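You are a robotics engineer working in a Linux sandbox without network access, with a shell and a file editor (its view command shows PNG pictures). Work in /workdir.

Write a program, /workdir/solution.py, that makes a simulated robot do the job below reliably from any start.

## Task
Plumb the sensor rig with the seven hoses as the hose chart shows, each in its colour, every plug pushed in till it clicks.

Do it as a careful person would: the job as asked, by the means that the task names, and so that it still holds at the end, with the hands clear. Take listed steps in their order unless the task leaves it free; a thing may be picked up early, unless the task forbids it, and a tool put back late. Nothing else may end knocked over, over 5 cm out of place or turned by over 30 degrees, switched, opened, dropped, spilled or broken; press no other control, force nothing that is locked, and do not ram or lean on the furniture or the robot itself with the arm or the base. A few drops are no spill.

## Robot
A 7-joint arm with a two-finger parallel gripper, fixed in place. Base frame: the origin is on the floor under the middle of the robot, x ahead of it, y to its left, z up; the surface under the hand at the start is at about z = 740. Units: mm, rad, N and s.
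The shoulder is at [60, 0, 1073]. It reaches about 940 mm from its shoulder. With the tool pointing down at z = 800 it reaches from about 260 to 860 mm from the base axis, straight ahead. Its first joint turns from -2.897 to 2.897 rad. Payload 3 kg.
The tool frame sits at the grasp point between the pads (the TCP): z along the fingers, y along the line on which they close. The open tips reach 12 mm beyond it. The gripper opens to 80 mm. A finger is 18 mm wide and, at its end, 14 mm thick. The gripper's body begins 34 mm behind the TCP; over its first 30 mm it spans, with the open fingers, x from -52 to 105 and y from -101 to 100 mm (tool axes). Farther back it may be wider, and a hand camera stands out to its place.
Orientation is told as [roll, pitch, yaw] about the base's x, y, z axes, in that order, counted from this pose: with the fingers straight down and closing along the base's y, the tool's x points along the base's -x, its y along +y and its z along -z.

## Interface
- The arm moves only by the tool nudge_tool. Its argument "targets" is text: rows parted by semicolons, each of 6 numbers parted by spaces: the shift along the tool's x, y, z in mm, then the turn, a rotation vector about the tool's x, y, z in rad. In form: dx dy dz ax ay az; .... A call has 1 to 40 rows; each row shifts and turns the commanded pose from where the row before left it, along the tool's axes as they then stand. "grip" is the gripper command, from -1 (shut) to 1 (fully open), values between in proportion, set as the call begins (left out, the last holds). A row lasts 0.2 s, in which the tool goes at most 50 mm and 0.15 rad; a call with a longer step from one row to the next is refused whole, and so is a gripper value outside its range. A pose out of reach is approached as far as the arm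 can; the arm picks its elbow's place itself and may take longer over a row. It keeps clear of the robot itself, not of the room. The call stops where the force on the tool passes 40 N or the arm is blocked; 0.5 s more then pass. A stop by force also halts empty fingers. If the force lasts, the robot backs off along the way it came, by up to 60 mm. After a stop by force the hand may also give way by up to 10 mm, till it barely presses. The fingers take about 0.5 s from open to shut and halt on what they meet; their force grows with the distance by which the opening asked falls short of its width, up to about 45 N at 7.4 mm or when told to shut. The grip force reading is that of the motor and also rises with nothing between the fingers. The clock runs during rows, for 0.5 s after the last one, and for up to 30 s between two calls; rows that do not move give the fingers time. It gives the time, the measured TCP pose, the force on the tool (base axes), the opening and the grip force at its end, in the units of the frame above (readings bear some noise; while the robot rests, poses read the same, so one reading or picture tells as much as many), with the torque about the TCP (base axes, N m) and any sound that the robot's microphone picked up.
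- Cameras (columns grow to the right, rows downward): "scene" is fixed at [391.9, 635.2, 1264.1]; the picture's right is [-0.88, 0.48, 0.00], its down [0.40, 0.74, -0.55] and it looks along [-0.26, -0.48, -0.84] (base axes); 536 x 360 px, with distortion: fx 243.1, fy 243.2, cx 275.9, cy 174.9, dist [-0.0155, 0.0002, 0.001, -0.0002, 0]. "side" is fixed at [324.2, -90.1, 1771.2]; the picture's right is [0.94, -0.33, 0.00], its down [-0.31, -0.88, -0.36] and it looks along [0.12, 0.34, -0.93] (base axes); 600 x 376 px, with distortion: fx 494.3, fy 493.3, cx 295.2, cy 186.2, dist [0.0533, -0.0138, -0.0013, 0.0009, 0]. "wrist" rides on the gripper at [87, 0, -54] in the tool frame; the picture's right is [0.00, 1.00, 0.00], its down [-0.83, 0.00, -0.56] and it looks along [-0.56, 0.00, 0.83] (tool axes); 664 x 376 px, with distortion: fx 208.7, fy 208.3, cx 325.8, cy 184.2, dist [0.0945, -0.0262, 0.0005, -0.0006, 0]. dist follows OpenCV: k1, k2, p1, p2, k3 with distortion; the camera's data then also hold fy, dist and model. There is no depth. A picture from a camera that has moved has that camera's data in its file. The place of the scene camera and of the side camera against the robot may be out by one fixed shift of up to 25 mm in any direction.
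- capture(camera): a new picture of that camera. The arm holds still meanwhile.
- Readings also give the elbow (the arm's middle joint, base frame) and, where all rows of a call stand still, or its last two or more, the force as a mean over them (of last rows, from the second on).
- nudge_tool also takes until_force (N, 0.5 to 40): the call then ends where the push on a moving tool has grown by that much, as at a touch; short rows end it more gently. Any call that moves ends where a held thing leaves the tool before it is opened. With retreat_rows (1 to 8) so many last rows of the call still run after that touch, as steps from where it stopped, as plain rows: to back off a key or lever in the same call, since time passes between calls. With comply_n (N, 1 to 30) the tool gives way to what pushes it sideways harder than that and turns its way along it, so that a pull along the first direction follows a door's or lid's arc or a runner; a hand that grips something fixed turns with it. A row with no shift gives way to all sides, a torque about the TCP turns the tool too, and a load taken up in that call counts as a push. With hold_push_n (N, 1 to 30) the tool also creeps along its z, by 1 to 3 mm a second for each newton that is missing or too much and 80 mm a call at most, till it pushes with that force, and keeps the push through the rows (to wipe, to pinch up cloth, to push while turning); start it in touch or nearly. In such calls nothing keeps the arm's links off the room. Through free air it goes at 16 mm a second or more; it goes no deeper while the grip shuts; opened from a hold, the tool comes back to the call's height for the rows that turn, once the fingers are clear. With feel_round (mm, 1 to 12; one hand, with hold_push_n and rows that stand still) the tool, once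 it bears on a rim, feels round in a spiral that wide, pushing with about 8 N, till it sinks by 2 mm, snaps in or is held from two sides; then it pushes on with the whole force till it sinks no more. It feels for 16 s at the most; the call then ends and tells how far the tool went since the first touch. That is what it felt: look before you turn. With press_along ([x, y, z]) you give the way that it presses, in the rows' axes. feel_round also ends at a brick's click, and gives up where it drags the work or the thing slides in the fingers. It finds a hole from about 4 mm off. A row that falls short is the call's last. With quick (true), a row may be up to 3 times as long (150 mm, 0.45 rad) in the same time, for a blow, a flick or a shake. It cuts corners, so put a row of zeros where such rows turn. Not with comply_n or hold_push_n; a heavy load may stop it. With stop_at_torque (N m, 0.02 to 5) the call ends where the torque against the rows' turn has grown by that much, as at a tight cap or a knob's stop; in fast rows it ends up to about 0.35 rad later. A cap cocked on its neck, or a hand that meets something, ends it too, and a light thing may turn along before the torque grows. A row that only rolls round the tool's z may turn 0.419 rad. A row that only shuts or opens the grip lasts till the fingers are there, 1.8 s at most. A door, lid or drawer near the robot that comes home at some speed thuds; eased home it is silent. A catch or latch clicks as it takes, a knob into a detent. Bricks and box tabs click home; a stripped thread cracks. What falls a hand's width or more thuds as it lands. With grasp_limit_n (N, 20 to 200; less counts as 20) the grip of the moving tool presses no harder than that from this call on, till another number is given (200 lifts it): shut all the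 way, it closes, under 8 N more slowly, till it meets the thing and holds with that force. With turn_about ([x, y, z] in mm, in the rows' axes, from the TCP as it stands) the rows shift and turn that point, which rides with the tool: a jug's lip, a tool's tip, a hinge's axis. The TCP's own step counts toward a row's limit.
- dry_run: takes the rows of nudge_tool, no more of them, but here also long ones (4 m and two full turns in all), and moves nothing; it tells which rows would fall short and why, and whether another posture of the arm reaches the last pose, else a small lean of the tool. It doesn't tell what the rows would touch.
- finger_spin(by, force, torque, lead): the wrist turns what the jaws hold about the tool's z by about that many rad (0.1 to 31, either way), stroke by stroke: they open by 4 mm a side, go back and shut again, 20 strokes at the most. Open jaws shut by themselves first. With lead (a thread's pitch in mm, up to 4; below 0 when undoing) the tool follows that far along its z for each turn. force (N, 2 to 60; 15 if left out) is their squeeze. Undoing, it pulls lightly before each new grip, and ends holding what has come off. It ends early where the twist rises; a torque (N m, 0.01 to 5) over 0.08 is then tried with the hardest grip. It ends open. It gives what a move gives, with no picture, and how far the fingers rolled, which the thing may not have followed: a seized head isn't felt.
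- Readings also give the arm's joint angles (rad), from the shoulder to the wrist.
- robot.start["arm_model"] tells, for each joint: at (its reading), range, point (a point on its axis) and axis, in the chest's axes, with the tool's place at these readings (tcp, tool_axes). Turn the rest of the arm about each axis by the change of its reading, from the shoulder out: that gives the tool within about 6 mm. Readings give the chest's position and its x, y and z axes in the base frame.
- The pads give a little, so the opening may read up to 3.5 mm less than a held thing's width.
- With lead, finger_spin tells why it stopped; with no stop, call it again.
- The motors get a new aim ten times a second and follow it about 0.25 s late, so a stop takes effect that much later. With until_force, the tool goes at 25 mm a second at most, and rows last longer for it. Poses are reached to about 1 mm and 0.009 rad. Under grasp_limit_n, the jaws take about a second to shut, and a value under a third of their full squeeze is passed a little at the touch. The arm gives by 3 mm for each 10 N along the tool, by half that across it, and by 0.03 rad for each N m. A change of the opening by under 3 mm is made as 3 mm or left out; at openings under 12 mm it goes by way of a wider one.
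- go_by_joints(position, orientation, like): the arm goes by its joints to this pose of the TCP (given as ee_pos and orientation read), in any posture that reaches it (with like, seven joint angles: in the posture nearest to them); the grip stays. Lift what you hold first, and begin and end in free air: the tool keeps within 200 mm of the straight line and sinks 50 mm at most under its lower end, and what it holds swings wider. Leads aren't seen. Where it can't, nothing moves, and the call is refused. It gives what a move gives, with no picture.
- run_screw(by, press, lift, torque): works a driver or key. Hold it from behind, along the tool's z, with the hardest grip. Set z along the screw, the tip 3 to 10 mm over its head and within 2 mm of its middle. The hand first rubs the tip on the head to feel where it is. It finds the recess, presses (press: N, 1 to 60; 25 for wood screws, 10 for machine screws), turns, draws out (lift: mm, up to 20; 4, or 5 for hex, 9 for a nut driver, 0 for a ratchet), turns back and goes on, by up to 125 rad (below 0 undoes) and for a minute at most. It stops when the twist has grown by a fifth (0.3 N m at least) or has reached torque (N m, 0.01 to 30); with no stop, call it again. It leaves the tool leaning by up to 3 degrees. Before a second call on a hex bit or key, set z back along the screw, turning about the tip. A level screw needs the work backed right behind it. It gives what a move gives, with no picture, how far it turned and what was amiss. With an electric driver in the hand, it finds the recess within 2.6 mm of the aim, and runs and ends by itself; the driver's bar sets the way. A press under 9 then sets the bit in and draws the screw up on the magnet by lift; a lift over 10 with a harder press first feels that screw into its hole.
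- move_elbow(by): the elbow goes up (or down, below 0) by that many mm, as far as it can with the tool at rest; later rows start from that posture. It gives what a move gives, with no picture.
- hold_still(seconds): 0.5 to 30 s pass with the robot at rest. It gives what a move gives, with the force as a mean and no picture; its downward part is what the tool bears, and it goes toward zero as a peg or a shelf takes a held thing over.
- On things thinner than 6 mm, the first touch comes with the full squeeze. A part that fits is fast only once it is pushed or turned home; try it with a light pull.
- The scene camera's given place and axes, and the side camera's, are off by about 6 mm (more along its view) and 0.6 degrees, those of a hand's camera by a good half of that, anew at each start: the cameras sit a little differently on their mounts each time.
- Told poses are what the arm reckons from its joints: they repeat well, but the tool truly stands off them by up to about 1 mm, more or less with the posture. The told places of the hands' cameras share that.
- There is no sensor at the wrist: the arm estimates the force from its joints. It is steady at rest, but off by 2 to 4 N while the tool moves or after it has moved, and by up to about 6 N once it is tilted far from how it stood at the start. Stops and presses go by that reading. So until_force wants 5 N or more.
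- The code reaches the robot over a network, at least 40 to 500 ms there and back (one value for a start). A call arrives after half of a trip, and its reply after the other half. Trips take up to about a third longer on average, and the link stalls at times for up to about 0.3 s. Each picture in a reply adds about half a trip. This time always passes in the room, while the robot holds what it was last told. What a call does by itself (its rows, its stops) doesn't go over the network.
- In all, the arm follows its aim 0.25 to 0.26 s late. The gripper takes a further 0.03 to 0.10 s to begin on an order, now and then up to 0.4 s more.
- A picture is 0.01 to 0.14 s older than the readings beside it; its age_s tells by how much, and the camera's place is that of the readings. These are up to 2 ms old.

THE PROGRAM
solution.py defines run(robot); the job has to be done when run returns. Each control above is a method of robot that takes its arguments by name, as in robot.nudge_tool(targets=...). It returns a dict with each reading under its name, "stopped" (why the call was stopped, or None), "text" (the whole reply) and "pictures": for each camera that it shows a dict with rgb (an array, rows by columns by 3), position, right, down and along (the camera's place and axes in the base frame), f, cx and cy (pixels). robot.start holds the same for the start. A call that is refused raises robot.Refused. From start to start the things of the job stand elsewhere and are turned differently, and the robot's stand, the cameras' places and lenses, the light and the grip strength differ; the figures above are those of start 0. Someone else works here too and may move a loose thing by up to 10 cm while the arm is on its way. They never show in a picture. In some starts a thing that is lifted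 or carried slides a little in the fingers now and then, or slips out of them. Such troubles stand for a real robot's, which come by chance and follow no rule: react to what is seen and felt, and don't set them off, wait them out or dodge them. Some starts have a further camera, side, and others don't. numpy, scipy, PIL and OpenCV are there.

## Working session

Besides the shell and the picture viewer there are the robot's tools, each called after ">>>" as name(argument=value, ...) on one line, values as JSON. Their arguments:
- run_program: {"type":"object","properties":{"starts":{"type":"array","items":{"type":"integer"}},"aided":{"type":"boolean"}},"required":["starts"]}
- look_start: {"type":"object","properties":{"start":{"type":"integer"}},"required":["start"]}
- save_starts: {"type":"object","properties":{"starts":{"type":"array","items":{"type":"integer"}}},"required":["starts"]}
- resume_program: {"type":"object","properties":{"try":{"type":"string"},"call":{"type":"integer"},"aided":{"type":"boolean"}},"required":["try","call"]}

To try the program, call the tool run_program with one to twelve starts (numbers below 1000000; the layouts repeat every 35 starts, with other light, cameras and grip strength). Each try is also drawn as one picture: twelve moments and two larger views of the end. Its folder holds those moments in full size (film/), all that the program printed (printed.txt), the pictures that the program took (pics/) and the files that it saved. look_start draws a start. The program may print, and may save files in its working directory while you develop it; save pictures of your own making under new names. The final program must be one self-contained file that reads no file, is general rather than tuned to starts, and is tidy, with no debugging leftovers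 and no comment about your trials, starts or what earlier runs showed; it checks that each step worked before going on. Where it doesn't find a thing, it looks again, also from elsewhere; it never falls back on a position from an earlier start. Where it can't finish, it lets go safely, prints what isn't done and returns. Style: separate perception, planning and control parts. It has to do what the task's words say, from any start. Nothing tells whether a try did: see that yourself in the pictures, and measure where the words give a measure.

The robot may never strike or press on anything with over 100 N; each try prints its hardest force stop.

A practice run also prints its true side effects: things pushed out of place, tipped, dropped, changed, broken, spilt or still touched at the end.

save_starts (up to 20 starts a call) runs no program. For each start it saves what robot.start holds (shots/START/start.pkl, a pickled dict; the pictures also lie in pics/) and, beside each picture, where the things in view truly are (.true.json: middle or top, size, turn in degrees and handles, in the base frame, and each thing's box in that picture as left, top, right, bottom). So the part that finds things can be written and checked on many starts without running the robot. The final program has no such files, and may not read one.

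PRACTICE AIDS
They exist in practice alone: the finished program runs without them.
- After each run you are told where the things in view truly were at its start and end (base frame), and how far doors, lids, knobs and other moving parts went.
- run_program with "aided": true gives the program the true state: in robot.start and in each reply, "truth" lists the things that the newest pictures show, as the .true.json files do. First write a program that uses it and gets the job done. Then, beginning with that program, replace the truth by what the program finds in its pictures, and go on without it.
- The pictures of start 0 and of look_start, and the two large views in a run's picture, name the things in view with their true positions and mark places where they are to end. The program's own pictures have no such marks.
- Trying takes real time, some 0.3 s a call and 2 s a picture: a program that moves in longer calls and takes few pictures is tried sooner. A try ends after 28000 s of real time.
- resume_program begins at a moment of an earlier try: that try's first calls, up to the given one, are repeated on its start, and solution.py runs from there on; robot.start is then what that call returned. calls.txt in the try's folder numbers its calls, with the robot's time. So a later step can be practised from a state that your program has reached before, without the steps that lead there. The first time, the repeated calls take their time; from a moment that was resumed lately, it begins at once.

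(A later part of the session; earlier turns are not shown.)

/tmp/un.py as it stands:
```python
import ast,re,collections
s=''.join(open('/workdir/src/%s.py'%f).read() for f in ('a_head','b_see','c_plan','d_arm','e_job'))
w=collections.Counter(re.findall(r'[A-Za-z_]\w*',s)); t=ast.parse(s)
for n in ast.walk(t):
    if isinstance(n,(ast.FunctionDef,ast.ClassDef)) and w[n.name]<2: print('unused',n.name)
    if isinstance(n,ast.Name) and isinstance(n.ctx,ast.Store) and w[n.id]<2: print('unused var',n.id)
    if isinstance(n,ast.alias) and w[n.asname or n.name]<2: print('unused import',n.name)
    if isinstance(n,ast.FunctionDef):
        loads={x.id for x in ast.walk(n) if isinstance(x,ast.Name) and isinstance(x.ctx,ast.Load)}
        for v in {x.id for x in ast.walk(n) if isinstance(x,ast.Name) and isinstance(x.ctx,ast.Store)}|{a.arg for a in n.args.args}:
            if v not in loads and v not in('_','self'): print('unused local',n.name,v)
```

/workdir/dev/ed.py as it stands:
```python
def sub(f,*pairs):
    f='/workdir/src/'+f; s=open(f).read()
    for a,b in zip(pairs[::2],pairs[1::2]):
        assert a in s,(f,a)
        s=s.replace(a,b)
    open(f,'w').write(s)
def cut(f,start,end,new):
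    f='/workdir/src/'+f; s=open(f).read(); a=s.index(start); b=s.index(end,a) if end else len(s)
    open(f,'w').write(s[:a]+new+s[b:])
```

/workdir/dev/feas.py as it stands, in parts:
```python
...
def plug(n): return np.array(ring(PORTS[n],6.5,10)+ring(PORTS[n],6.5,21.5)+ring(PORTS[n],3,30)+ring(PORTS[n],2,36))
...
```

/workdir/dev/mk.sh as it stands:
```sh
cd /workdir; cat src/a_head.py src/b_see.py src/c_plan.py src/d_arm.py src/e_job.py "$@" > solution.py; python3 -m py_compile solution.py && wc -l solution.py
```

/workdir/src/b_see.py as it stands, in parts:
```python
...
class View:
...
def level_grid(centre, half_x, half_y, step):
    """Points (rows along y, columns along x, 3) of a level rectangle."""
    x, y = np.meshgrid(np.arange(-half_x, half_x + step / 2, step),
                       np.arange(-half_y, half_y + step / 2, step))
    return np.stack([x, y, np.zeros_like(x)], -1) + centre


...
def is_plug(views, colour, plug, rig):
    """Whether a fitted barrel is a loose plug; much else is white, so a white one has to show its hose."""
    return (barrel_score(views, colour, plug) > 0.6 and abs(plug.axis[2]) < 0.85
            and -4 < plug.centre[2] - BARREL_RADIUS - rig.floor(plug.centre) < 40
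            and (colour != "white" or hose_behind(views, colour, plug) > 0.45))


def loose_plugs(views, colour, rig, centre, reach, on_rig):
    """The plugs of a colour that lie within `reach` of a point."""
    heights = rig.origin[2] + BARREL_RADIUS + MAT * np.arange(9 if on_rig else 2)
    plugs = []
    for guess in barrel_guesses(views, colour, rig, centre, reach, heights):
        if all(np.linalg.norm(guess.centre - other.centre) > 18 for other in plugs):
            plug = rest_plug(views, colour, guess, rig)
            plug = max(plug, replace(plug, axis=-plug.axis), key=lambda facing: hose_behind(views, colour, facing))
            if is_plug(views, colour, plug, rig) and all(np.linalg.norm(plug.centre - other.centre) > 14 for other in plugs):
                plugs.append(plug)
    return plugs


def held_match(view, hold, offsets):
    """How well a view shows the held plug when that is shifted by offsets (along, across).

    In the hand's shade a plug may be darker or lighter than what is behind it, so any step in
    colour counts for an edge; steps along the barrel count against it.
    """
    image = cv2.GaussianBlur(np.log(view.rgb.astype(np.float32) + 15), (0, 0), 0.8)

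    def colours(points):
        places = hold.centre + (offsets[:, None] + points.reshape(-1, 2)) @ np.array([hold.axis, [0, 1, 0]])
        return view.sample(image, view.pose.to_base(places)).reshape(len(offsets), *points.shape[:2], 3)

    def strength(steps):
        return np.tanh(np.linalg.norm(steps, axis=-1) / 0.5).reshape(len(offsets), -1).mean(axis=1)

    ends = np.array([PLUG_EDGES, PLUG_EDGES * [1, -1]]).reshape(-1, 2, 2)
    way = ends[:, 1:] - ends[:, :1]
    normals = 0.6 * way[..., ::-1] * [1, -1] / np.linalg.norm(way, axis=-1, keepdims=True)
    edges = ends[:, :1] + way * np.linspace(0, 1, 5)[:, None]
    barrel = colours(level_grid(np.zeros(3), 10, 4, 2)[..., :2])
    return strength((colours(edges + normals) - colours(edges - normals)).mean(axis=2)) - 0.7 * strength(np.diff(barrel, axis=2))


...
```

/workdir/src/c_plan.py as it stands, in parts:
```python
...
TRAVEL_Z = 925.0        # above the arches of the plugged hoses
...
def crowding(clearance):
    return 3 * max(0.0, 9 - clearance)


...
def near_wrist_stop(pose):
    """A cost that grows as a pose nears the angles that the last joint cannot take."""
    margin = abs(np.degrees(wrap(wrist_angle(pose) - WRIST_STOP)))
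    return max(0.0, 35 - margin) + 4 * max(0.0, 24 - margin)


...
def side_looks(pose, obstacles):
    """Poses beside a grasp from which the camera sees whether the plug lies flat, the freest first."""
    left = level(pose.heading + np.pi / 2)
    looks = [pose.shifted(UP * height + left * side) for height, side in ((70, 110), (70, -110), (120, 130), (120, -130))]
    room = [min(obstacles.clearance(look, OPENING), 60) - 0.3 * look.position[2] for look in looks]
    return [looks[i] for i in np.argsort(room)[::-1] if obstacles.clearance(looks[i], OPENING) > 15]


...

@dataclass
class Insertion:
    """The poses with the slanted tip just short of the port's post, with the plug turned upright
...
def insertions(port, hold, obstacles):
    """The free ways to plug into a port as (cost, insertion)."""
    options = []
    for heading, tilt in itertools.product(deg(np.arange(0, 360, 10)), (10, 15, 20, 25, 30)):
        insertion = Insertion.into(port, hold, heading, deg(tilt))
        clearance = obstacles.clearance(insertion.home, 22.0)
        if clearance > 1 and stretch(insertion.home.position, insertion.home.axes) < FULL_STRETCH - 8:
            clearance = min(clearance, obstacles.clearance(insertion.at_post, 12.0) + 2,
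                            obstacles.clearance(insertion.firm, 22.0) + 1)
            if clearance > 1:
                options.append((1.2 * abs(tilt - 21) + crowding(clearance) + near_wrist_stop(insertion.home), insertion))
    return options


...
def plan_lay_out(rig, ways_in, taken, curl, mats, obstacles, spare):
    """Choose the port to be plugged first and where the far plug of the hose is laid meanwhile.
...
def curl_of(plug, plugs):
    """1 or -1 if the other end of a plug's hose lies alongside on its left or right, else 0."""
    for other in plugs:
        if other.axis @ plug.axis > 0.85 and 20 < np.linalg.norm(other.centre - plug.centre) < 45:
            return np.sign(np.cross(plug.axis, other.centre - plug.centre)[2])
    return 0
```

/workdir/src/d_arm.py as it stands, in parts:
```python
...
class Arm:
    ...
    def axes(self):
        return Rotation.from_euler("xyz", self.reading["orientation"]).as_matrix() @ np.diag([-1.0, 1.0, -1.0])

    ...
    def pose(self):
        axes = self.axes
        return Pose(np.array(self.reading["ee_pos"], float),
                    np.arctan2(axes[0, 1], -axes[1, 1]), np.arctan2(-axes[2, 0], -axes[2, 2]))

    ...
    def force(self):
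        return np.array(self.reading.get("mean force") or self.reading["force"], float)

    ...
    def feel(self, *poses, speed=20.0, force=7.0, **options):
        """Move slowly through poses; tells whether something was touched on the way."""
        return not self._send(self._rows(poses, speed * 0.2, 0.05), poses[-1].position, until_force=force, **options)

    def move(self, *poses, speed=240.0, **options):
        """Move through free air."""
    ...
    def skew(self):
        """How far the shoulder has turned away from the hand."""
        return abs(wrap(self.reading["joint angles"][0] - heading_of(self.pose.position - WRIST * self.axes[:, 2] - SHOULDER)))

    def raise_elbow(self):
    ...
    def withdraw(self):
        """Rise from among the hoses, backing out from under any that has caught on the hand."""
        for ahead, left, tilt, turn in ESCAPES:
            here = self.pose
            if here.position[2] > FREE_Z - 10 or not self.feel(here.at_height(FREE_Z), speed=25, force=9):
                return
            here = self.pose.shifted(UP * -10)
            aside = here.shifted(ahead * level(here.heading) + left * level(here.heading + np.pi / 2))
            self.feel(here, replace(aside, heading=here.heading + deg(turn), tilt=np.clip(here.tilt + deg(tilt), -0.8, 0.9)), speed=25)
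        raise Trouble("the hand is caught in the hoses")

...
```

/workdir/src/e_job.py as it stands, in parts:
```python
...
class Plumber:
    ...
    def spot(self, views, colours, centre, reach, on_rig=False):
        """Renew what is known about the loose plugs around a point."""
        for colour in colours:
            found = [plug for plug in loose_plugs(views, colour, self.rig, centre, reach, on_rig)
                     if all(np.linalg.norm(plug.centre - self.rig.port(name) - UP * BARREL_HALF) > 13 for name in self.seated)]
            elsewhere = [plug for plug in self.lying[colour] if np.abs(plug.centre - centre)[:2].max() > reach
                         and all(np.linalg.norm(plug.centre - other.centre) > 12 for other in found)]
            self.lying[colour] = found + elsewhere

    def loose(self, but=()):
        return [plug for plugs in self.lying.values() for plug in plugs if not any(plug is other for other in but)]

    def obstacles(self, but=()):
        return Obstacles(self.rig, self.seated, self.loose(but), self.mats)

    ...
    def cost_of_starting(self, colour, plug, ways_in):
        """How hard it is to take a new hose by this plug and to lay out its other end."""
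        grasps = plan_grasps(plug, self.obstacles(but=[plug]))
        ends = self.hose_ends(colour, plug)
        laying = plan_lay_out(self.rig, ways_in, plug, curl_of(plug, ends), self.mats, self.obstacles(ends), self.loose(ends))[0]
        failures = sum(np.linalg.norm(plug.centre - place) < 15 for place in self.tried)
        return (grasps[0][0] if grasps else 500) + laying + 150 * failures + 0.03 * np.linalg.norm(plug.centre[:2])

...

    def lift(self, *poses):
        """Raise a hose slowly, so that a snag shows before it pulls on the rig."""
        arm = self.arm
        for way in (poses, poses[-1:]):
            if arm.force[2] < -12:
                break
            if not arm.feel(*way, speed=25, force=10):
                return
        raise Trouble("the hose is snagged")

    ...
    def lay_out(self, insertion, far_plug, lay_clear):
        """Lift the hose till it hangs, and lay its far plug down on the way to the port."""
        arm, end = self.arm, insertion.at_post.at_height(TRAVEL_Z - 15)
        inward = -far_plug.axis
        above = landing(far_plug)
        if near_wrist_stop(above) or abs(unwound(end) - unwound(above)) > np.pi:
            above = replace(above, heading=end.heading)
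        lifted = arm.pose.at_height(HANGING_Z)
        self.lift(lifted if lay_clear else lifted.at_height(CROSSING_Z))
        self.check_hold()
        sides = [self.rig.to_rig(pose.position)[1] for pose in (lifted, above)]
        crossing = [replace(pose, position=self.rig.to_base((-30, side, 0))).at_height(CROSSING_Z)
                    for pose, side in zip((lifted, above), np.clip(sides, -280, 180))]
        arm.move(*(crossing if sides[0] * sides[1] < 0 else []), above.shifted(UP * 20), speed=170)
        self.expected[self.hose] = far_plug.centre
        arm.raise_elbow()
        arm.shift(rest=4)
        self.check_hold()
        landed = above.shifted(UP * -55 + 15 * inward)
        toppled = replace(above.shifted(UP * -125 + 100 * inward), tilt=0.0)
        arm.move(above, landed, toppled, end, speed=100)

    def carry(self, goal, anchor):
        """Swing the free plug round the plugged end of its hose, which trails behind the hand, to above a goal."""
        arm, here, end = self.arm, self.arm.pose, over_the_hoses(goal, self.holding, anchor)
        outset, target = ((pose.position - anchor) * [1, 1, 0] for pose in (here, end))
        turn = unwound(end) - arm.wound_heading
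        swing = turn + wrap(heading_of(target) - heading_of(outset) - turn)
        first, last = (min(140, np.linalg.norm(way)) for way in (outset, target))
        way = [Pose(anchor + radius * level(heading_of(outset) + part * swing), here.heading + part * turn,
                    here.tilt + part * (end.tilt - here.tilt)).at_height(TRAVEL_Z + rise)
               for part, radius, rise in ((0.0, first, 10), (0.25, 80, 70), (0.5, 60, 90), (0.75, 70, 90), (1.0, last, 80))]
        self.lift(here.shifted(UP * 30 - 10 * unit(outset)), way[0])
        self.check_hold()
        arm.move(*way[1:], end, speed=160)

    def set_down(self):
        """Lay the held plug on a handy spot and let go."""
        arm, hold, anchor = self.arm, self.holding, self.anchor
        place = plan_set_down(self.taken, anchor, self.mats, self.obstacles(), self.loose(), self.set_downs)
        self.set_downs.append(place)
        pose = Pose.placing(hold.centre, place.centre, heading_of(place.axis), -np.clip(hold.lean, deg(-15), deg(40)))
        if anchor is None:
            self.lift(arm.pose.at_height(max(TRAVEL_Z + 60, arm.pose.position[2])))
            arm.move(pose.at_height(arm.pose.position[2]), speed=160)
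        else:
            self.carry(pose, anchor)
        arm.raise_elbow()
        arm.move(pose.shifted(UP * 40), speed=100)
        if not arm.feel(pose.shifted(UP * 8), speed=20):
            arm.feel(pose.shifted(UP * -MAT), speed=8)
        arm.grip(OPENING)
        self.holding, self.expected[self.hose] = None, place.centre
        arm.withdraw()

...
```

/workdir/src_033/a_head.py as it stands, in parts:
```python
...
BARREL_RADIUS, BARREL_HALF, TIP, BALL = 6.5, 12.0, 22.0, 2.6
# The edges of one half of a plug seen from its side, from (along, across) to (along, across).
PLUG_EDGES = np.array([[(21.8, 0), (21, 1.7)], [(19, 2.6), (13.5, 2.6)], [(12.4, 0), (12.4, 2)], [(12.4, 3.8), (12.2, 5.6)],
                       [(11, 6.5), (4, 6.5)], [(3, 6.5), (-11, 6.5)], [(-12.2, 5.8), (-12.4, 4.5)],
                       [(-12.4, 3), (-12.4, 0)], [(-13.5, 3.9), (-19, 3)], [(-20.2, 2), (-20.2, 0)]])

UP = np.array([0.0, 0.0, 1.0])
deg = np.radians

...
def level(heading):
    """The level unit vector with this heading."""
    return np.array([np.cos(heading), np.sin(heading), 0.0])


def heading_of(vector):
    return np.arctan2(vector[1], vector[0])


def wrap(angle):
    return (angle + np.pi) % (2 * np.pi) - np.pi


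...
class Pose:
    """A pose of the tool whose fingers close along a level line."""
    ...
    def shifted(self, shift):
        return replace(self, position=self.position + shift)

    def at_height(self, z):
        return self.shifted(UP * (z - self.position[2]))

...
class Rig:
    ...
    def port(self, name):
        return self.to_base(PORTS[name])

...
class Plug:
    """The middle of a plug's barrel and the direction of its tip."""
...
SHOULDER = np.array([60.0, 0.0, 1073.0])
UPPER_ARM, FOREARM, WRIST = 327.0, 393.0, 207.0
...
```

```bash
cd /workdir; cat > /tmp/e36.py <<'E'
exec(open('/workdir/dev/ed.py').read())
cut('a_head.py','PLUG_EDGES =','UP = ','''PLUG_EDGES = np.array([[(21.8, 0), (21, 1.7)], [(19, 2.6), (13.5, 2.6)], [(12.4, 0), (12.4, 2)],
                       [(12.4, 3.8), (12.2, 5.6)], [(11, 6.5), (4, 6.5)], [(3, 6.5), (-11, 6.5)],
                       [(-12.2, 5.8), (-12.4, 4.5)], [(-12.4, 3), (-12.4, 0)], [(-13.5, 3.9), (-19, 3)],
                       [(-20.2, 2), (-20.2, 0)]])

''')
sub('b_see.py','''            if is_plug(views, colour, plug, rig) and all(np.linalg.norm(plug.centre - other.centre) > 14 for other in plugs):
''','''            if is_plug(views, colour, plug, rig) and apart(plug, plugs, 14):
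''','if all(np.linalg.norm(guess.centre - other.centre) > 18 for other in plugs):','if apart(guess, plugs, 18):',
'''    barrel = colours(level_grid(np.zeros(3), 10, 4, 2)[..., :2])
    return strength((colours(edges + normals) - colours(edges - normals)).mean(axis=2)) - 0.7 * strength(np.diff(barrel, axis=2))
''','''    across_edges = (colours(edges + normals) - colours(edges - normals)).mean(axis=2)
    along_barrel = np.diff(colours(level_grid(np.zeros(3), 10, 4, 2)[..., :2]), axis=2)
    return strength(across_edges) - 0.7 * strength(along_barrel)
''')
sub('a_head.py','''@dataclass
class Hold:''','''def apart(plug, others, distance):
    return all(np.linalg.norm(plug.centre - other.centre) > distance for other in others)


@dataclass
class Hold:''')
sub('c_plan.py','''    looks = [pose.shifted(UP * height + left * side) for height, side in ((70, 110), (70, -110), (120, 130), (120, -130))]
''','''    looks = [pose.shifted(UP * height + left * side * way) for height, side in ((70, 110), (120, 130)) for way in (1, -1)]
'''.replace('looks = [pose.shifted(UP * height + left * side * way) for','looks = [pose.shifted(UP * height + left * side * way)\n             for'),
'''                options.append((1.2 * abs(tilt - 21) + crowding(clearance) + near_wrist_stop(insertion.home), insertion))
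''','''                cost = 1.2 * abs(tilt - 21) + crowding(clearance) + near_wrist_stop(insertion.home)
                options.append((cost, insertion))
''')
sub('d_arm.py','''        return abs(wrap(self.reading["joint angles"][0] - heading_of(self.pose.position - WRIST * self.axes[:, 2] - SHOULDER)))
''','''        wrist = self.pose.position - WRIST * self.axes[:, 2]
        return abs(wrap(self.reading["joint angles"][0] - heading_of(wrist - SHOULDER)))
''','''            aside = here.shifted(ahead * level(here.heading) + left * level(here.heading + np.pi / 2))
            self.feel(here, replace(aside, heading=here.heading + deg(turn), tilt=np.clip(here.tilt + deg(tilt), -0.8, 0.9)), speed=25)
''','''            aside = Pose(here.position + ahead * level(here.heading) + left * level(here.heading + np.pi / 2),
                         here.heading + deg(turn), np.clip(here.tilt + deg(tilt), -0.8, 0.9))
            self.feel(here, aside, speed=25)
''')
sub('e_job.py','''        for colour in colours:
            found = [plug for plug in loose_plugs(views, colour, self.rig, centre, reach, on_rig)
                     if all(np.linalg.norm(plug.centre - self.rig.port(name) - UP * BARREL_HALF) > 13 for name in self.seated)]
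            elsewhere = [plug for plug in self.lying[colour] if np.abs(plug.centre - centre)[:2].max() > reach
                         and all(np.linalg.norm(plug.centre - other.centre) > 12 for other in found)]
''','''        standing = [Plug(self.rig.port(name) + UP * BARREL_HALF, -UP) for name in self.seated]
        for colour in colours:
            found = [plug for plug in loose_plugs(views, colour, self.rig, centre, reach, on_rig)
                     if apart(plug, standing, 13)]
            elsewhere = [plug for plug in self.lying[colour]
                         if np.abs(plug.centre - centre)[:2].max() > reach and apart(plug, found, 12)]
''','''        laying = plan_lay_out(self.rig, ways_in, plug, curl_of(plug, ends), self.mats, self.obstacles(ends), self.loose(ends))[0]
''','''        laying, _, _ = plan_lay_out(self.rig, ways_in, plug, curl_of(plug, ends), self.mats,
                                    self.obstacles(ends), self.loose(ends))
''','''        way = [Pose(anchor + radius * level(heading_of(outset) + part * swing), here.heading + part * turn,
                    here.tilt + part * (end.tilt - here.tilt)).at_height(TRAVEL_Z + rise)
               for part, radius, rise in ((0.0, first, 10), (0.25, 80, 70), (0.5, 60, 90), (0.75, 70, 90), (1.0, last, 80))]
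''','''        stages = ((0.0, first, 10), (0.25, 80, 70), (0.5, 60, 90), (0.75, 70, 90), (1.0, last, 80))
        way = [Pose(anchor + radius * level(heading_of(outset) + part * swing), here.heading + part * turn,
                    here.tilt + part * (end.tilt - here.tilt)).at_height(TRAVEL_Z + rise)
               for part, radius, rise in stages]
''','''            if arm.force[2] < -12:
                break
            if not arm.feel(*way''','''            if max(-arm.force[2], np.linalg.norm(arm.force[:2])) > 12:
                break
            if not arm.feel(*way''','''            arm.move(pose.at_height(arm.pose.position[2]), speed=160)
''','''            self.lift(pose.at_height(arm.pose.position[2]))
''','"""Raise a hose slowly, so that a snag shows before it pulls on the rig."""','"""Draw a hose along slowly, so that a snag shows before it pulls on the rig."""')
E
python3 /tmp/e36.py; sed -i 's/def lift(/def draw(/; s/self\.lift(/self.draw(/' src/e_job.py; awk 'length>120{print FILENAME": "FNR": "length}' src/[a-e]_*.py; python3 /tmp/un.py; grep -n "draw(\|draw_out(" src/e_job.py; cat runs/03[2-4]*/log.txt | grep -B1 "  >> carry\|  >> lay_out\| >> carry" | grep " #" | head
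```

```text
unused run
260:    def draw(self, *poses):
282:        self.draw(lifted if lay_clear else lifted.at_height(CROSSING_Z))
307:        self.draw(here.shifted(UP * 30 - 10 * unit(outset)), way[0])
318:            self.draw(arm.pose.at_height(max(TRAVEL_Z + 60, arm.pose.position[2])))
319:            self.draw(pose.at_height(arm.pose.position[2]))
328:        arm.withdraw()
452:    def draw_out(self, port):
476:            if tries_left == 1 and self.draw_out(port):
511:                self.draw(over_the_hoses(arm.pose, self.holding, self.anchor))
515:        arm.withdraw()
533:        if not self.draw_out(port):
593:        arm.withdraw()
```

```bash
cd /workdir; sed -i 's/def draw(/def tow(/; s/self\.draw(/self.tow(/; s/"""Draw a hose along slowly/"""Move a hose slowly/' src/e_job.py; sh dev/mk.sh src/x_log.py; rm -rf src_036; cp -r src src_036; python3 - <<'E'
exec(open('/workdir/dev/lib.py').read())
print('ok')
E
```

```text
1895 solution.py
ok
```

>>> run_program(starts=[35007,70008,105014,140015,175016,210018,245020,280021,315028,350031,385022,420034])

```text
start 35007: the program ran to its end; ended at 1438 s after 815 calls; force stops 0; side effects: none; picture: runs/037_start35007/film.png
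truly, at the start (base frame, mm): red hose middle [260.0, 433.0, 751.0]; red hose plug middle [296.0, 346.0, 754.0], turned 34.0 degrees; red hose plug middle [327.0, 368.0, 754.0], turned -146.0 degrees; white hose middle [807.0, 20.0, 751.0]; white hose plug middle [731.0, 76.0, 754.0], turned -138.0 degrees; white hose plug middle [760.0, 101.0, 754.0], turned 41.0 degrees; white hose middle [739.0, -40.0, 751.0]; white hose plug middle [664.0, 16.0, 754.0], turned -138.0 degrees; white hose plug middle [693.0, 42.0, 754.0], turned 41.0 degrees; white hose middle [672.0, -99.0, 751.0]; white hose plug middle [597.0, -43.0, 754.0], turned -138.0 degrees; white hose plug middle [625.0, -18.0, 754.0], turned 41.0 degrees; yellow hose middle [200.0, 392.0, 751.0]; yellow hose plug middle [236.0, 306.0, 754.0], turned -144.0 degrees; yellow hose plug middle [267.0, 327.0, 754.0], turned -144.0 degrees; green hose middle [379.0, 513.0, 751.0]
truly, at the end (base frame, mm): red hose middle [525.0, 187.0, 835.0]; red hose plug middle [456.0, 269.0, 805.0], turned 148.0 degrees; red hose plug middle [593.0, 106.0, 797.0], turned 159.0 degrees; white hose middle [654.0, 215.0, 858.0]; white hose plug middle [627.0, 188.0, 810.0], turned -179.0 degrees; white hose plug middle [586.0, 234.0, 809.0], turned 126.0 degrees; white hose middle [555.0, 164.0, 825.0]; white hose plug middle [658.0, 152.0, 810.0], turned -146.0 degrees; white hose plug middle [457.0, 219.0, 806.0], turned 82.0 degrees; white hose middle [487.0, 289.0, 852.0]; white hose plug middle [508.0, 324.0, 819.0], turned 41.0 degrees; white hose plug middle [554.0, 271.0, 810.0], turned -176.0 degrees; yellow hose middle [469.0, 161.0, 827.0]; yellow hose plug middle [513.0, 110.0, 795.0], turned -24.0 degrees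; yellow hose plug middle [505.0, 212.0, 806.0], turned -131.0 degrees; green hose middle [474.0, 150.0, 837.0]
seated 1234ABCDEFGHPV

start 70008: the program ran to its end; ended at 1620 s after 934 calls; force stops 0; side effects: none; picture: runs/037_start70008/film.png
truly, at the start (base frame, mm): red hose middle [287.0, 479.0, 751.0]; red hose plug middle [318.0, 390.0, 754.0], turned 31.0 degrees; red hose plug middle [351.0, 410.0, 754.0], turned -149.0 degrees; white hose middle [836.0, 55.0, 751.0]; white hose plug middle [757.0, 105.0, 754.0], turned -133.0 degrees; white hose plug middle [783.0, 133.0, 754.0], turned 46.0 degrees; white hose middle [774.0, -10.0, 751.0]; white hose plug middle [694.0, 40.0, 754.0], turned -133.0 degrees; white hose plug middle [721.0, 68.0, 754.0], turned 46.0 degrees; white hose middle [711.0, -75.0, 751.0]; white hose plug middle [632.0, -25.0, 754.0], turned -133.0 degrees; white hose plug middle [658.0, 3.0, 754.0], turned 46.0 degrees; yellow hose middle [225.0, 441.0, 751.0]; yellow hose plug middle [257.0, 353.0, 754.0], turned -147.0 degrees; yellow hose plug middle [289.0, 373.0, 754.0], turned -148.0 degrees; green hose middle [411.0, 553.0, 751.0]
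truly, at the end (base frame, mm): red hose middle [578.0, 236.0, 833.0]; red hose plug middle [511.0, 322.0, 806.0], turned 140.0 degrees; red hose plug middle [640.0, 153.0, 796.0], turned 149.0 degrees; white hose middle [704.0, 267.0, 827.0]; white hose plug middle [678.0, 232.0, 810.0], turned -164.0 degrees; white hose plug middle [639.0, 281.0, 809.0], turned 121.0 degrees; white hose middle [608.0, 210.0, 829.0]; white hose plug middle [707.0, 195.0, 809.0], turned -157.0 degrees; white hose plug middle [510.0, 272.0, 805.0], turned 84.0 degrees; white hose middle [604.0, 389.0, 865.0]; white hose plug middle [609.0, 318.0, 809.0], turned -45.0 degrees; white hose plug middle [565.0, 374.0, 819.0], turned -98.0 degrees; yellow hose middle [525.0, 212.0, 821.0]; yellow hose plug middle [560.0, 161.0, 796.0], turned -33.0 degrees; yellow hose plug middle [558.0, 262.0, 805.0], turned -129.0 degrees; green hose middle [518.0, 200.0, 840.0]
white hose P-E: the plug is no longer where it was
white hose P-E: the plug is no longer where it was
white hose P-E: the plug is no longer where it was
seated 1234ABCDEFGHPV

start 105014: the program ran to its end; ended at 1390 s after 821 calls; force stops 0; side effects: none; picture: runs/037_start105014/film.png
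truly, at the start (base frame, mm): red hose middle [191.0, 459.0, 751.0]; red hose plug middle [256.0, 391.0, 754.0], turned 55.0 degrees; red hose plug middle [277.0, 423.0, 754.0], turned -124.0 degrees; white hose middle [781.0, 51.0, 751.0]; white hose plug middle [703.0, 103.0, 754.0], turned -135.0 degrees; white hose plug middle [730.0, 130.0, 754.0], turned 44.0 degrees; white hose middle [717.0, -12.0, 751.0]; white hose plug middle [639.0, 40.0, 754.0], turned -135.0 degrees; white hose plug middle [666.0, 67.0, 754.0], turned 44.0 degrees; white hose middle [652.0, -75.0, 751.0]; white hose plug middle [574.0, -23.0, 754.0], turned -135.0 degrees; white hose plug middle [601.0, 4.0, 754.0], turned 44.0 degrees; yellow hose middle [150.0, 399.0, 751.0]; yellow hose plug middle [215.0, 332.0, 754.0], turned -123.0 degrees; yellow hose plug middle [236.0, 363.0, 754.0], turned -123.0 degrees; green hose middle [273.0, 578.0, 751.0]
truly, at the end (base frame, mm): red hose middle [503.0, 263.0, 834.0]; red hose plug middle [435.0, 342.0, 806.0], turned -172.0 degrees; red hose plug middle [550.0, 163.0, 796.0], turned 144.0 degrees; white hose middle [618.0, 270.0, 819.0]; white hose plug middle [594.0, 239.0, 810.0], turned 179.0 degrees; white hose plug middle [560.0, 291.0, 810.0], turned 117.0 degrees; white hose middle [528.0, 239.0, 810.0]; white hose plug middle [621.0, 199.0, 810.0], turned 174.0 degrees; white hose plug middle [430.0, 292.0, 805.0], turned 113.0 degrees; white hose middle [488.0, 393.0, 874.0]; white hose plug middle [533.0, 331.0, 811.0], turned -44.0 degrees; white hose plug middle [493.0, 390.0, 820.0], turned -91.0 degrees; yellow hose middle [443.0, 233.0, 815.0]; yellow hose plug middle [471.0, 177.0, 796.0], turned -27.0 degrees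; yellow hose plug middle [478.0, 279.0, 806.0], turned -119.0 degrees; green hose middle [433.0, 220.0, 840.0]
seated 1234ABCDEFGHPV

start 140015: the program ran to its end; ended at 1328 s after 800 calls; force stops 0; side effects: none; picture: runs/037_start140015/film.png
truly, at the start (base frame, mm): red hose middle [583.0, 228.0, 751.0]; red hose plug middle [562.0, 136.0, 754.0], turned -2.0 degrees; red hose plug middle [600.0, 136.0, 754.0], turned 179.0 degrees; white hose middle [698.0, -444.0, 751.0]; white hose plug middle [682.0, -351.0, 754.0], turned 179.0 degrees; white hose plug middle [720.0, -352.0, 754.0], turned -2.0 degrees; white hose middle [608.0, -440.0, 751.0]; white hose plug middle [592.0, -347.0, 754.0], turned 179.0 degrees; white hose plug middle [630.0, -349.0, 754.0], turned -2.0 degrees; white hose middle [518.0, -437.0, 751.0]; white hose plug middle [502.0, -344.0, 754.0], turned 179.0 degrees; white hose plug middle [540.0, -345.0, 754.0], turned -2.0 degrees; yellow hose middle [511.0, 229.0, 751.0]; yellow hose plug middle [490.0, 138.0, 754.0], turned -180.0 degrees; yellow hose plug middle [528.0, 137.0, 754.0], turned 180.0 degrees; green hose middle [727.0, 224.0, 751.0]
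truly, at the end (base frame, mm): red hose middle [656.0, -118.0, 830.0]; red hose plug middle [664.0, -12.0, 806.0], turned 142.0 degrees; red hose plug middle [617.0, -219.0, 796.0], turned 94.0 degrees; white hose middle [745.0, -198.0, 834.0]; white hose plug middle [701.0, -198.0, 811.0], turned 146.0 degrees; white hose plug middle [715.0, -137.0, 810.0], turned 71.0 degrees; white hose middle [650.0, -154.0, 826.0]; white hose plug middle [692.0, -244.0, 810.0], turned 154.0 degrees; white hose plug middle [625.0, -43.0, 805.0], turned 52.0 degrees; white hose middle [761.0, -31.0, 884.0]; white hose plug middle [725.0, -90.0, 810.0], turned -72.0 degrees; white hose plug middle [739.0, -20.0, 820.0], turned -160.0 degrees; yellow hose middle [591.0, -94.0, 816.0]; yellow hose plug middle [571.0, -153.0, 797.0], turned -76.0 degrees; yellow hose plug middle [649.0, -86.0, 806.0], turned -169.0 degrees; green hose middle [576.0, -95.0, 840.0]
seated 1234ABCDEFGHPV

start 175016: the program ran to its end; ended at 1318 s after 799 calls; force stops 0; side effects: none; picture: runs/037_start175016/film.png
truly, at the start (base frame, mm): red hose middle [588.0, 249.0, 751.0]; red hose plug middle [558.0, 160.0, 754.0], turned -8.0 degrees; red hose plug middle [595.0, 156.0, 754.0], turned 173.0 degrees; white hose middle [710.0, -454.0, 751.0]; white hose plug middle [690.0, -362.0, 754.0], turned -179.0 degrees; white hose plug middle [728.0, -362.0, 754.0], turned 0.0 degrees; white hose middle [620.0, -455.0, 751.0]; white hose plug middle [600.0, -363.0, 754.0], turned -179.0 degrees; white hose plug middle [638.0, -363.0, 754.0], turned 0.0 degrees; white hose middle [530.0, -456.0, 751.0]; white hose plug middle [510.0, -364.0, 754.0], turned -179.0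 degrees; white hose plug middle [548.0, -363.0, 754.0], turned 0.0 degrees; yellow hose middle [516.0, 258.0, 751.0]; yellow hose plug middle [486.0, 169.0, 754.0], turned 175.0 degrees; yellow hose plug middle [524.0, 165.0, 754.0], turned 174.0 degrees; green hose middle [731.0, 231.0, 751.0]
truly, at the end (base frame, mm): red hose middle [666.0, -127.0, 821.0]; red hose plug middle [669.0, -19.0, 805.0], turned 86.0 degrees; red hose plug middle [664.0, -232.0, 796.0], turned 127.0 degrees; white hose middle [781.0, -184.0, 822.0]; white hose plug middle [743.0, -194.0, 809.0], turned 156.0 degrees; white hose plug middle [744.0, -132.0, 810.0], turned 81.0 degrees; white hose middle [686.0, -152.0, 815.0]; white hose plug middle [743.0, -241.0, 809.0], turned 161.0 degrees; white hose plug middle [637.0, -57.0, 806.0], turned 62.0 degrees; white hose middle [772.0, -22.0, 881.0]; white hose plug middle [744.0, -84.0, 809.0], turned -64.0 degrees; white hose plug middle [744.0, -13.0, 819.0], turned -148.0 degrees; yellow hose middle [671.0, -162.0, 826.0]; yellow hose plug middle [607.0, -176.0, 797.0], turned -64.0 degrees; yellow hose plug middle [669.0, -95.0, 805.0], turned -65.0 degrees; green hose middle [604.0, -121.0, 837.0]
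seated 1234ABCDEFGHPV

start 210018: the program ran to its end; ended at 1266 s after 789 calls; force stops 0; side effects: none; picture: runs/037_start210018/film.png
truly, at the start (base frame, mm): red hose middle [216.0, 448.0, 751.0]; red hose plug middle [262.0, 366.0, 754.0], turned 41.0 degrees; red hose plug middle [291.0, 391.0, 754.0], turned -138.0 degrees; white hose middle [794.0, 70.0, 751.0]; white hose plug middle [715.0, 122.0, 754.0], turned -135.0 degrees; white hose plug middle [742.0, 149.0, 754.0], turned 44.0 degrees; white hose middle [729.0, 7.0, 751.0]; white hose plug middle [651.0, 59.0, 754.0], turned -135.0 degrees; white hose plug middle [678.0, 86.0, 754.0], turned 44.0 degrees; white hose middle [665.0, -56.0, 751.0]; white hose plug middle [587.0, -4.0, 754.0], turned -135.0 degrees; white hose plug middle [614.0, 23.0, 754.0], turned 44.0 degrees; yellow hose middle [162.0, 400.0, 751.0]; yellow hose plug middle [208.0, 319.0, 754.0], turned -137.0 degrees; yellow hose plug middle [237.0, 344.0, 754.0], turned -137.0 degrees; green hose middle [324.0, 543.0, 751.0]
truly, at the end (base frame, mm): red hose middle [545.0, 288.0, 835.0]; red hose plug middle [456.0, 346.0, 806.0], turned -158.0 degrees; red hose plug middle [615.0, 205.0, 797.0], turned 154.0 degrees; white hose middle [652.0, 323.0, 822.0]; white hose plug middle [637.0, 290.0, 810.0], turned -175.0 degrees; white hose plug middle [590.0, 330.0, 809.0], turned 132.0 degrees; white hose middle [567.0, 268.0, 823.0]; white hose plug middle [673.0, 259.0, 811.0], turned -165.0 degrees; white hose plug middle [464.0, 297.0, 805.0], turned 110.0 degrees; white hose middle [519.0, 423.0, 882.0]; white hose plug middle [553.0, 362.0, 809.0], turned -14.0 degrees; white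 hose plug middle [499.0, 408.0, 820.0], turned -89.0 degrees; yellow hose middle [567.0, 253.0, 839.0]; yellow hose plug middle [535.0, 197.0, 796.0], turned -15.0 degrees; yellow hose plug middle [514.0, 296.0, 805.0], turned -17.0 degrees; green hose middle [488.0, 229.0, 842.0]
seated 1234ABCDEFGHPV

start 245020: the program ran to its end; ended at 1442 s after 776 calls; force stops 0; side effects: none; picture: runs/037_start245020/film.png
truly, at the start (base frame, mm): red hose middle [244.0, 428.0, 751.0]; red hose plug middle [291.0, 347.0, 754.0], turned 41.0 degrees; red hose plug middle [319.0, 372.0, 754.0], turned -138.0 degrees; white hose middle [812.0, 22.0, 751.0]; white hose plug middle [737.0, 79.0, 754.0], turned -138.0 degrees; white hose plug middle [765.0, 104.0, 754.0], turned 41.0 degrees; white hose middle [744.0, -37.0, 751.0]; white hose plug middle [669.0, 19.0, 754.0], turned -138.0 degrees; white hose plug middle [698.0, 44.0, 754.0], turned 41.0 degrees; white hose middle [677.0, -97.0, 751.0]; white hose plug middle [602.0, -40.0, 754.0], turned -138.0 degrees; white hose plug middle [630.0, -15.0, 754.0], turned 41.0 degrees; yellow hose middle [190.0, 380.0, 751.0]; yellow hose plug middle [237.0, 299.0, 754.0], turned -137.0 degrees; yellow hose plug middle [265.0, 324.0, 754.0], turned -137.0 degrees; green hose middle [353.0, 523.0, 751.0]
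truly, at the end (base frame, mm): red hose middle [559.0, 216.0, 828.0]; red hose plug middle [477.0, 283.0, 806.0], turned 159.0 degrees; red hose plug middle [641.0, 148.0, 795.0], turned 170.0 degrees; white hose middle [670.0, 270.0, 820.0]; white hose plug middle [660.0, 234.0, 810.0], turned -158.0 degrees; white hose plug middle [611.0, 272.0, 809.0], turned 133.0 degrees; white hose middle [589.0, 211.0, 813.0]; white hose plug middle [697.0, 204.0, 809.0], turned -167.0 degrees; white hose plug middle [487.0, 234.0, 806.0], turned 114.0 degrees; white hose middle [545.0, 369.0, 861.0]; white hose plug middle [574.0, 302.0, 809.0], turned -51.0 degrees; white hose plug middle [517.0, 346.0, 820.0], turned -72.0 degrees; yellow hose middle [594.0, 191.0, 848.0]; yellow hose plug middle [561.0, 137.0, 795.0], turned -11.0 degrees; yellow hose plug middle [537.0, 235.0, 806.0], turned 5.0 degrees; green hose middle [513.0, 166.0, 841.0]
green hose 3-D: a pose was out of reach
seated 1234ABCDEFGHPV

start 280021: the program ran to its end; ended at 1462 s after 825 calls; force stops 0; side effects: none; picture: runs/037_start280021/film.png
truly, at the start (base frame, mm): red hose middle [403.0, 168.0, 751.0]; red hose plug middle [387.0, 76.0, 754.0], turned 1.0 degrees; red hose plug middle [425.0, 77.0, 754.0], turned -178.0 degrees; white hose middle [557.0, -475.0, 751.0]; white hose plug middle [541.0, -383.0, 754.0], turned 179.0 degrees; white hose plug middle [579.0, -384.0, 754.0], turned -2.0 degrees; white hose middle [468.0, -472.0, 751.0]; white hose plug middle [451.0, -380.0, 754.0], turned 179.0 degrees; white hose plug middle [489.0, -381.0, 754.0], turned -2.0 degrees; white hose middle [378.0, -470.0, 751.0]; white hose plug middle [361.0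, -377.0, 754.0], turned 179.0 degrees; white hose plug middle [399.0, -378.0, 754.0], turned -2.0 degrees; yellow hose middle [331.0, 166.0, 751.0]; yellow hose plug middle [315.0, 74.0, 754.0], turned -177.0 degrees; yellow hose plug middle [353.0, 75.0, 754.0], turned -177.0 degrees; green hose middle [547.0, 172.0, 751.0]
truly, at the end (base frame, mm): red hose middle [507.0, -157.0, 830.0]; red hose plug middle [493.0, -54.0, 806.0], turned 149.0 degrees; red hose plug middle [495.0, -266.0, 795.0], turned 113.0 degrees; white hose middle [609.0, -213.0, 826.0]; white hose plug middle [572.0, -225.0, 810.0], turned 138.0 degrees; white hose plug middle [571.0, -163.0, 810.0], turned 92.0 degrees; white hose middle [512.0, -188.0, 813.0]; white hose plug middle [574.0, -273.0, 810.0], turned 134.0 degrees; white hose plug middle [462.0, -92.0, 806.0], turned 72.0 degrees; white hose middle [548.0, -67.0, 815.0]; white hose plug middle [568.0, -44.0, 820.0], turned 17.0 degrees; white hose plug middle [570.0, -115.0, 809.0], turned 133.0 degrees; yellow hose middle [437.0, -148.0, 818.0]; yellow hose plug middle [434.0, -212.0, 798.0], turned -67.0 degrees; yellow hose plug middle [495.0, -129.0, 806.0], turned -170.0 degrees; green hose middle [431.0, -155.0, 837.0]
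white hose F-G: something lies over the plug
seated 1234ABCDEFGHPV

start 315028: the program ran to its end; ended at 1425 s after 869 calls; force stops 1, the hardest at 40 N; side effects: none; picture: runs/037_start315028/film.png
truly, at the start (base frame, mm): red hose middle [259.0, 457.0, 751.0]; red hose plug middle [312.0, 379.0, 754.0], turned 45.0 degrees; red hose plug middle [338.0, 407.0, 754.0], turned -134.0 degrees; white hose middle [842.0, 54.0, 751.0]; white hose plug middle [765.0, 108.0, 754.0], turned -136.0 degrees; white hose plug middle [793.0, 134.0, 754.0], turned 43.0 degrees; white hose middle [776.0, -8.0, 751.0]; white hose plug middle [699.0, 47.0, 754.0], turned -136.0 degrees; white hose plug middle [727.0, 73.0, 754.0], turned 43.0 degrees; white hose middle [710.0, -69.0, 751.0]; white hose plug middle [633.0, -15.0, 754.0], turned -136.0 degrees; white hose plug middle [661.0, 11.0, 754.0], turned 43.0 degrees; yellow hose middle [209.0, 405.0, 751.0]; yellow hose plug middle [262.0, 328.0, 754.0], turned -133.0 degrees; yellow hose plug middle [288.0, 355.0, 754.0], turned -133.0 degrees; green hose middle [360.0, 560.0, 751.0]
truly, at the end (base frame, mm): red hose middle [549.0, 229.0, 832.0]; red hose plug middle [478.0, 310.0, 805.0], turned 176.0 degrees; red hose plug middle [612.0, 145.0, 797.0], turned 147.0 degrees; white hose middle [671.0, 255.0, 827.0]; white hose plug middle [647.0, 226.0, 811.0], turned 179.0 degrees; white hose plug middle [607.0, 273.0, 811.0], turned 126.0 degrees; white hose middle [582.0, 219.0, 814.0]; white hose plug middle [678.0, 190.0, 809.0], turned -155.0 degrees; white hose plug middle [478.0, 261.0, 805.0], turned 104.0 degrees; white hose middle [559.0, 377.0, 872.0]; white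 hose plug middle [576.0, 310.0, 809.0], turned -86.0 degrees; white hose plug middle [530.0, 365.0, 820.0], turned -94.0 degrees; yellow hose middle [494.0, 203.0, 816.0]; yellow hose plug middle [532.0, 151.0, 795.0], turned -25.0 degrees; yellow hose plug middle [527.0, 253.0, 807.0], turned -150.0 degrees; green hose middle [489.0, 188.0, 839.0]
red hose 1-B: the port's hole was not found
seated 1234ABCDEFGHPV

start 350031: the program ran to its end; ended at 1324 s after 772 calls; force stops 0; side effects: none; picture: runs/037_start350031/film.png
truly, at the start (base frame, mm): red hose middle [205.0, 539.0, 751.0]; red hose plug middle [245.0, 454.0, 754.0], turned 37.0 degrees; red hose plug middle [275.0, 477.0, 754.0], turned -143.0 degrees; white hose middle [783.0, 124.0, 751.0]; white hose plug middle [707.0, 180.0, 754.0], turned -138.0 degrees; white hose plug middle [736.0, 206.0, 754.0], turned 41.0 degrees; white hose middle [715.0, 64.0, 751.0]; white hose plug middle [640.0, 121.0, 754.0], turned -138.0 degrees; white hose plug middle [668.0, 146.0, 754.0], turned 41.0 degrees; white hose middle [648.0, 5.0, 751.0]; white hose plug middle [572.0, 61.0, 754.0], turned -138.0 degrees; white hose plug middle [601.0, 87.0, 754.0], turned 41.0 degrees; yellow hose middle [147.0, 495.0, 751.0]; yellow hose plug middle [188.0, 410.0, 754.0], turned -141.0 degrees; yellow hose plug middle [218.0, 433.0, 754.0], turned -142.0 degrees; green hose middle [320.0, 625.0, 751.0]
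truly, at the end (base frame, mm): red hose middle [501.0, 316.0, 834.0]; red hose plug middle [437.0, 395.0, 806.0], turned 178.0 degrees; red hose plug middle [551.0, 216.0, 796.0], turned 145.0 degrees; white hose middle [625.0, 321.0, 828.0]; white hose plug middle [595.0, 292.0, 810.0], turned -175.0 degrees; white hose plug middle [561.0, 343.0, 809.0], turned 119.0 degrees; white hose middle [529.0, 293.0, 807.0]; white hose plug middle [622.0, 252.0, 809.0], turned 175.0 degrees; white hose plug middle [431.0, 346.0, 805.0], turned 113.0 degrees; white hose middle [528.0, 459.0, 862.0]; white hose plug middle [534.0, 384.0, 810.0], turned -40.0 degrees; white hose plug middle [495.0, 443.0, 820.0], turned -96.0 degrees; yellow hose middle [451.0, 280.0, 818.0]; yellow hose plug middle [472.0, 230.0, 795.0], turned -26.0 degrees; yellow hose plug middle [479.0, 332.0, 806.0], turned -118.0 degrees; green hose middle [434.0, 273.0, 840.0]
seated 1234ABCDEFGHPV

start 385022: the program ran to its end; ended at 1425 s after 847 calls; force stops 0; side effects: none; picture: runs/037_start385022/film.png
truly, at the start (base frame, mm): red hose middle [275.0, 555.0, 751.0]; red hose plug middle [311.0, 469.0, 754.0], turned 34.0 degrees; red hose plug middle [343.0, 491.0, 754.0], turned -145.0 degrees; white hose middle [846.0, 116.0, 751.0]; white hose plug middle [769.0, 169.0, 754.0], turned -135.0 degrees; white hose plug middle [796.0, 195.0, 754.0], turned 44.0 degrees; white hose middle [782.0, 53.0, 751.0]; white hose plug middle [704.0, 106.0, 754.0], turned -135.0 degrees; white hose plug middle [731.0, 133.0, 754.0], turned 44.0 degrees; white hose middle [717.0, -9.0, 751.0]; white hose plug middle [639.0, 44.0, 754.0], turned -135.0 degrees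; white hose plug middle [666.0, 70.0, 754.0], turned 44.0 degrees; yellow hose middle [215.0, 514.0, 751.0]; yellow hose plug middle [252.0, 428.0, 754.0], turned -143.0 degrees; yellow hose plug middle [283.0, 449.0, 754.0], turned -144.0 degrees; green hose middle [393.0, 637.0, 751.0]
truly, at the end (base frame, mm): red hose middle [574.0, 341.0, 836.0]; red hose plug middle [483.0, 385.0, 806.0], turned 169.0 degrees; red hose plug middle [668.0, 281.0, 796.0], turned 175.0 degrees; white hose middle [679.0, 403.0, 817.0]; white hose plug middle [672.0, 369.0, 810.0], turned -147.0 degrees; white hose plug middle [617.0, 398.0, 810.0], turned 129.0 degrees; white hose middle [613.0, 321.0, 816.0]; white hose plug middle [714.0, 346.0, 810.0], turned -157.0 degrees; white hose plug middle [502.0, 339.0, 806.0], turned 101.0 degrees; white hose middle [538.0, 472.0, 885.0]; white hose plug middle [512.0, 454.0, 819.0], turned 6.0 degrees; white hose plug middle [575.0, 422.0, 811.0], turned -155.0 degrees; yellow hose middle [613.0, 315.0, 840.0]; yellow hose plug middle [592.0, 257.0, 796.0], turned 13.0 degrees; yellow hose plug middle [550.0, 349.0, 805.0], turned 4.0 degrees; green hose middle [539.0, 277.0, 842.0]
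seated 1234ABCDEFGHPV

start 420034: the program ran to its end; ended at 1570 s after 878 calls; force stops 0; side effects: none; picture: runs/037_start420034/film.png
truly, at the start (base frame, mm): red hose middle [282.0, 414.0, 751.0]; red hose plug middle [327.0, 331.0, 754.0], turned 40.0 degrees; red hose plug middle [356.0, 355.0, 754.0], turned -140.0 degrees; white hose middle [847.0, -1.0, 751.0]; white hose plug middle [771.0, 53.0, 754.0], turned -136.0 degrees; white hose plug middle [798.0, 79.0, 754.0], turned 43.0 degrees; white hose middle [781.0, -63.0, 751.0]; white hose plug middle [705.0, -8.0, 754.0], turned -136.0 degrees; white hose plug middle [733.0, 18.0, 754.0], turned 43.0 degrees; white hose middle [715.0, -124.0, 751.0]; white hose plug middle [639.0, -70.0, 754.0], turned -136.0 degrees; white hose plug middle [667.0, -44.0, 754.0], turned 43.0 degrees; yellow hose middle [227.0, 367.0, 751.0]; yellow hose plug middle [271.0, 285.0, 754.0], turned -138.0 degrees; yellow hose plug middle [301.0, 309.0, 754.0], turned -139.0 degrees; green hose middle [393.0, 506.0, 751.0]
truly, at the end (base frame, mm): red hose middle [588.0, 194.0, 842.0]; red hose plug middle [500.0, 249.0, 806.0], turned 148.0 degrees; red hose plug middle [680.0, 133.0, 796.0], turned 166.0 degrees; white hose middle [692.0, 242.0, 814.0]; white hose plug middle [688.0, 221.0, 809.0], turned -148.0 degrees; white hose plug middle [635.0, 254.0, 809.0], turned 122.0 degrees; white hose middle [629.0, 190.0, 814.0]; white hose plug middle [728.0, 196.0, 810.0], turned -170.0 degrees; white hose plug middle [516.0, 201.0, 805.0], turned 99.0 degrees; white hose middle [518.0, 287.0, 857.0]; white hose plug middle [534.0, 316.0, 820.0], turned 3.0 degrees; white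 hose plug middle [595.0, 279.0, 809.0], turned -136.0 degrees; yellow hose middle [566.0, 141.0, 854.0]; yellow hose plug middle [565.0, 209.0, 806.0], turned -74.0 degrees; yellow hose plug middle [601.0, 114.0, 795.0], turned -5.0 degrees; green hose middle [550.0, 143.0, 850.0]
white hose H-V: the plug cannot be reached
white hose H-V: the plug cannot be reached
white hose H-V: the plug cannot be reached
seated 1234ABCDEFGHPV
```

```bash
cd /workdir; for r in 70008 245020 280021 315028 420034; do echo == $r; grep -n "TROUBLE\|40 N" runs/037_start$r/log.txt | grep -v plug_next | cut -c1-170; done; ls runs/037_start70008/film | tr '\n' ' '
```

```text
== 70008
323:1318.9 pick TROUBLE the plug is no longer where it was Pose([138 177  64] h122 t-25)
338:1359.1 pick TROUBLE the plug is no longer where it was Pose([145 171  54] h109 t-30)
353:1400.4 pick TROUBLE the plug is no longer where it was Pose([144 172  54] h109 t-30)
== 245020
267:1138.4 pick TROUBLE a pose was out of reach Pose([-175  276  185] h85 t-44)
== 280021
46: 166.8 pick TROUBLE something lies over the plug Pose([ 157 -355   35] h293 t-37)
== 315028
232: 882.3      #536 Pose([-187  155   15] h127 t-23) F [1.7, 0.4, 0.5] 27.0  stopped in row 7: the force on the tool passed its limit at 40 N (the readings are from afte
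247: 921.0 seat TROUBLE the port's hole was not found Pose([  27 -180   90] h250 t20)
254: 944.8 seat TROUBLE the port's hole was not found Pose([  26 -180   88] h250 t20)
261: 971.3 seat TROUBLE the port's hole was not found Pose([  23 -177   92] h210 t20)
262: 971.3 insert TROUBLE the port's hole was not found Pose([  23 -177   92] h210 t20)
== 420034
88: 354.6 pick TROUBLE the plug cannot be reached Pose([  -8 -289  203] h122 t-12)
100: 382.1 pick TROUBLE the plug cannot be reached Pose([  -7 -287  204] h122 t-12)
112: 407.5 pick TROUBLE the plug cannot be reached Pose([  -5 -287  203] h122 t-12)
00_0s.png 01_49s.png 02_111s.png 03_162s.png 04_267s.png 05_372s.png 06_578s.png 07_798s.png 08_990s.png 09_1156s.png 10_1421s.png 11_1620s.png 
```

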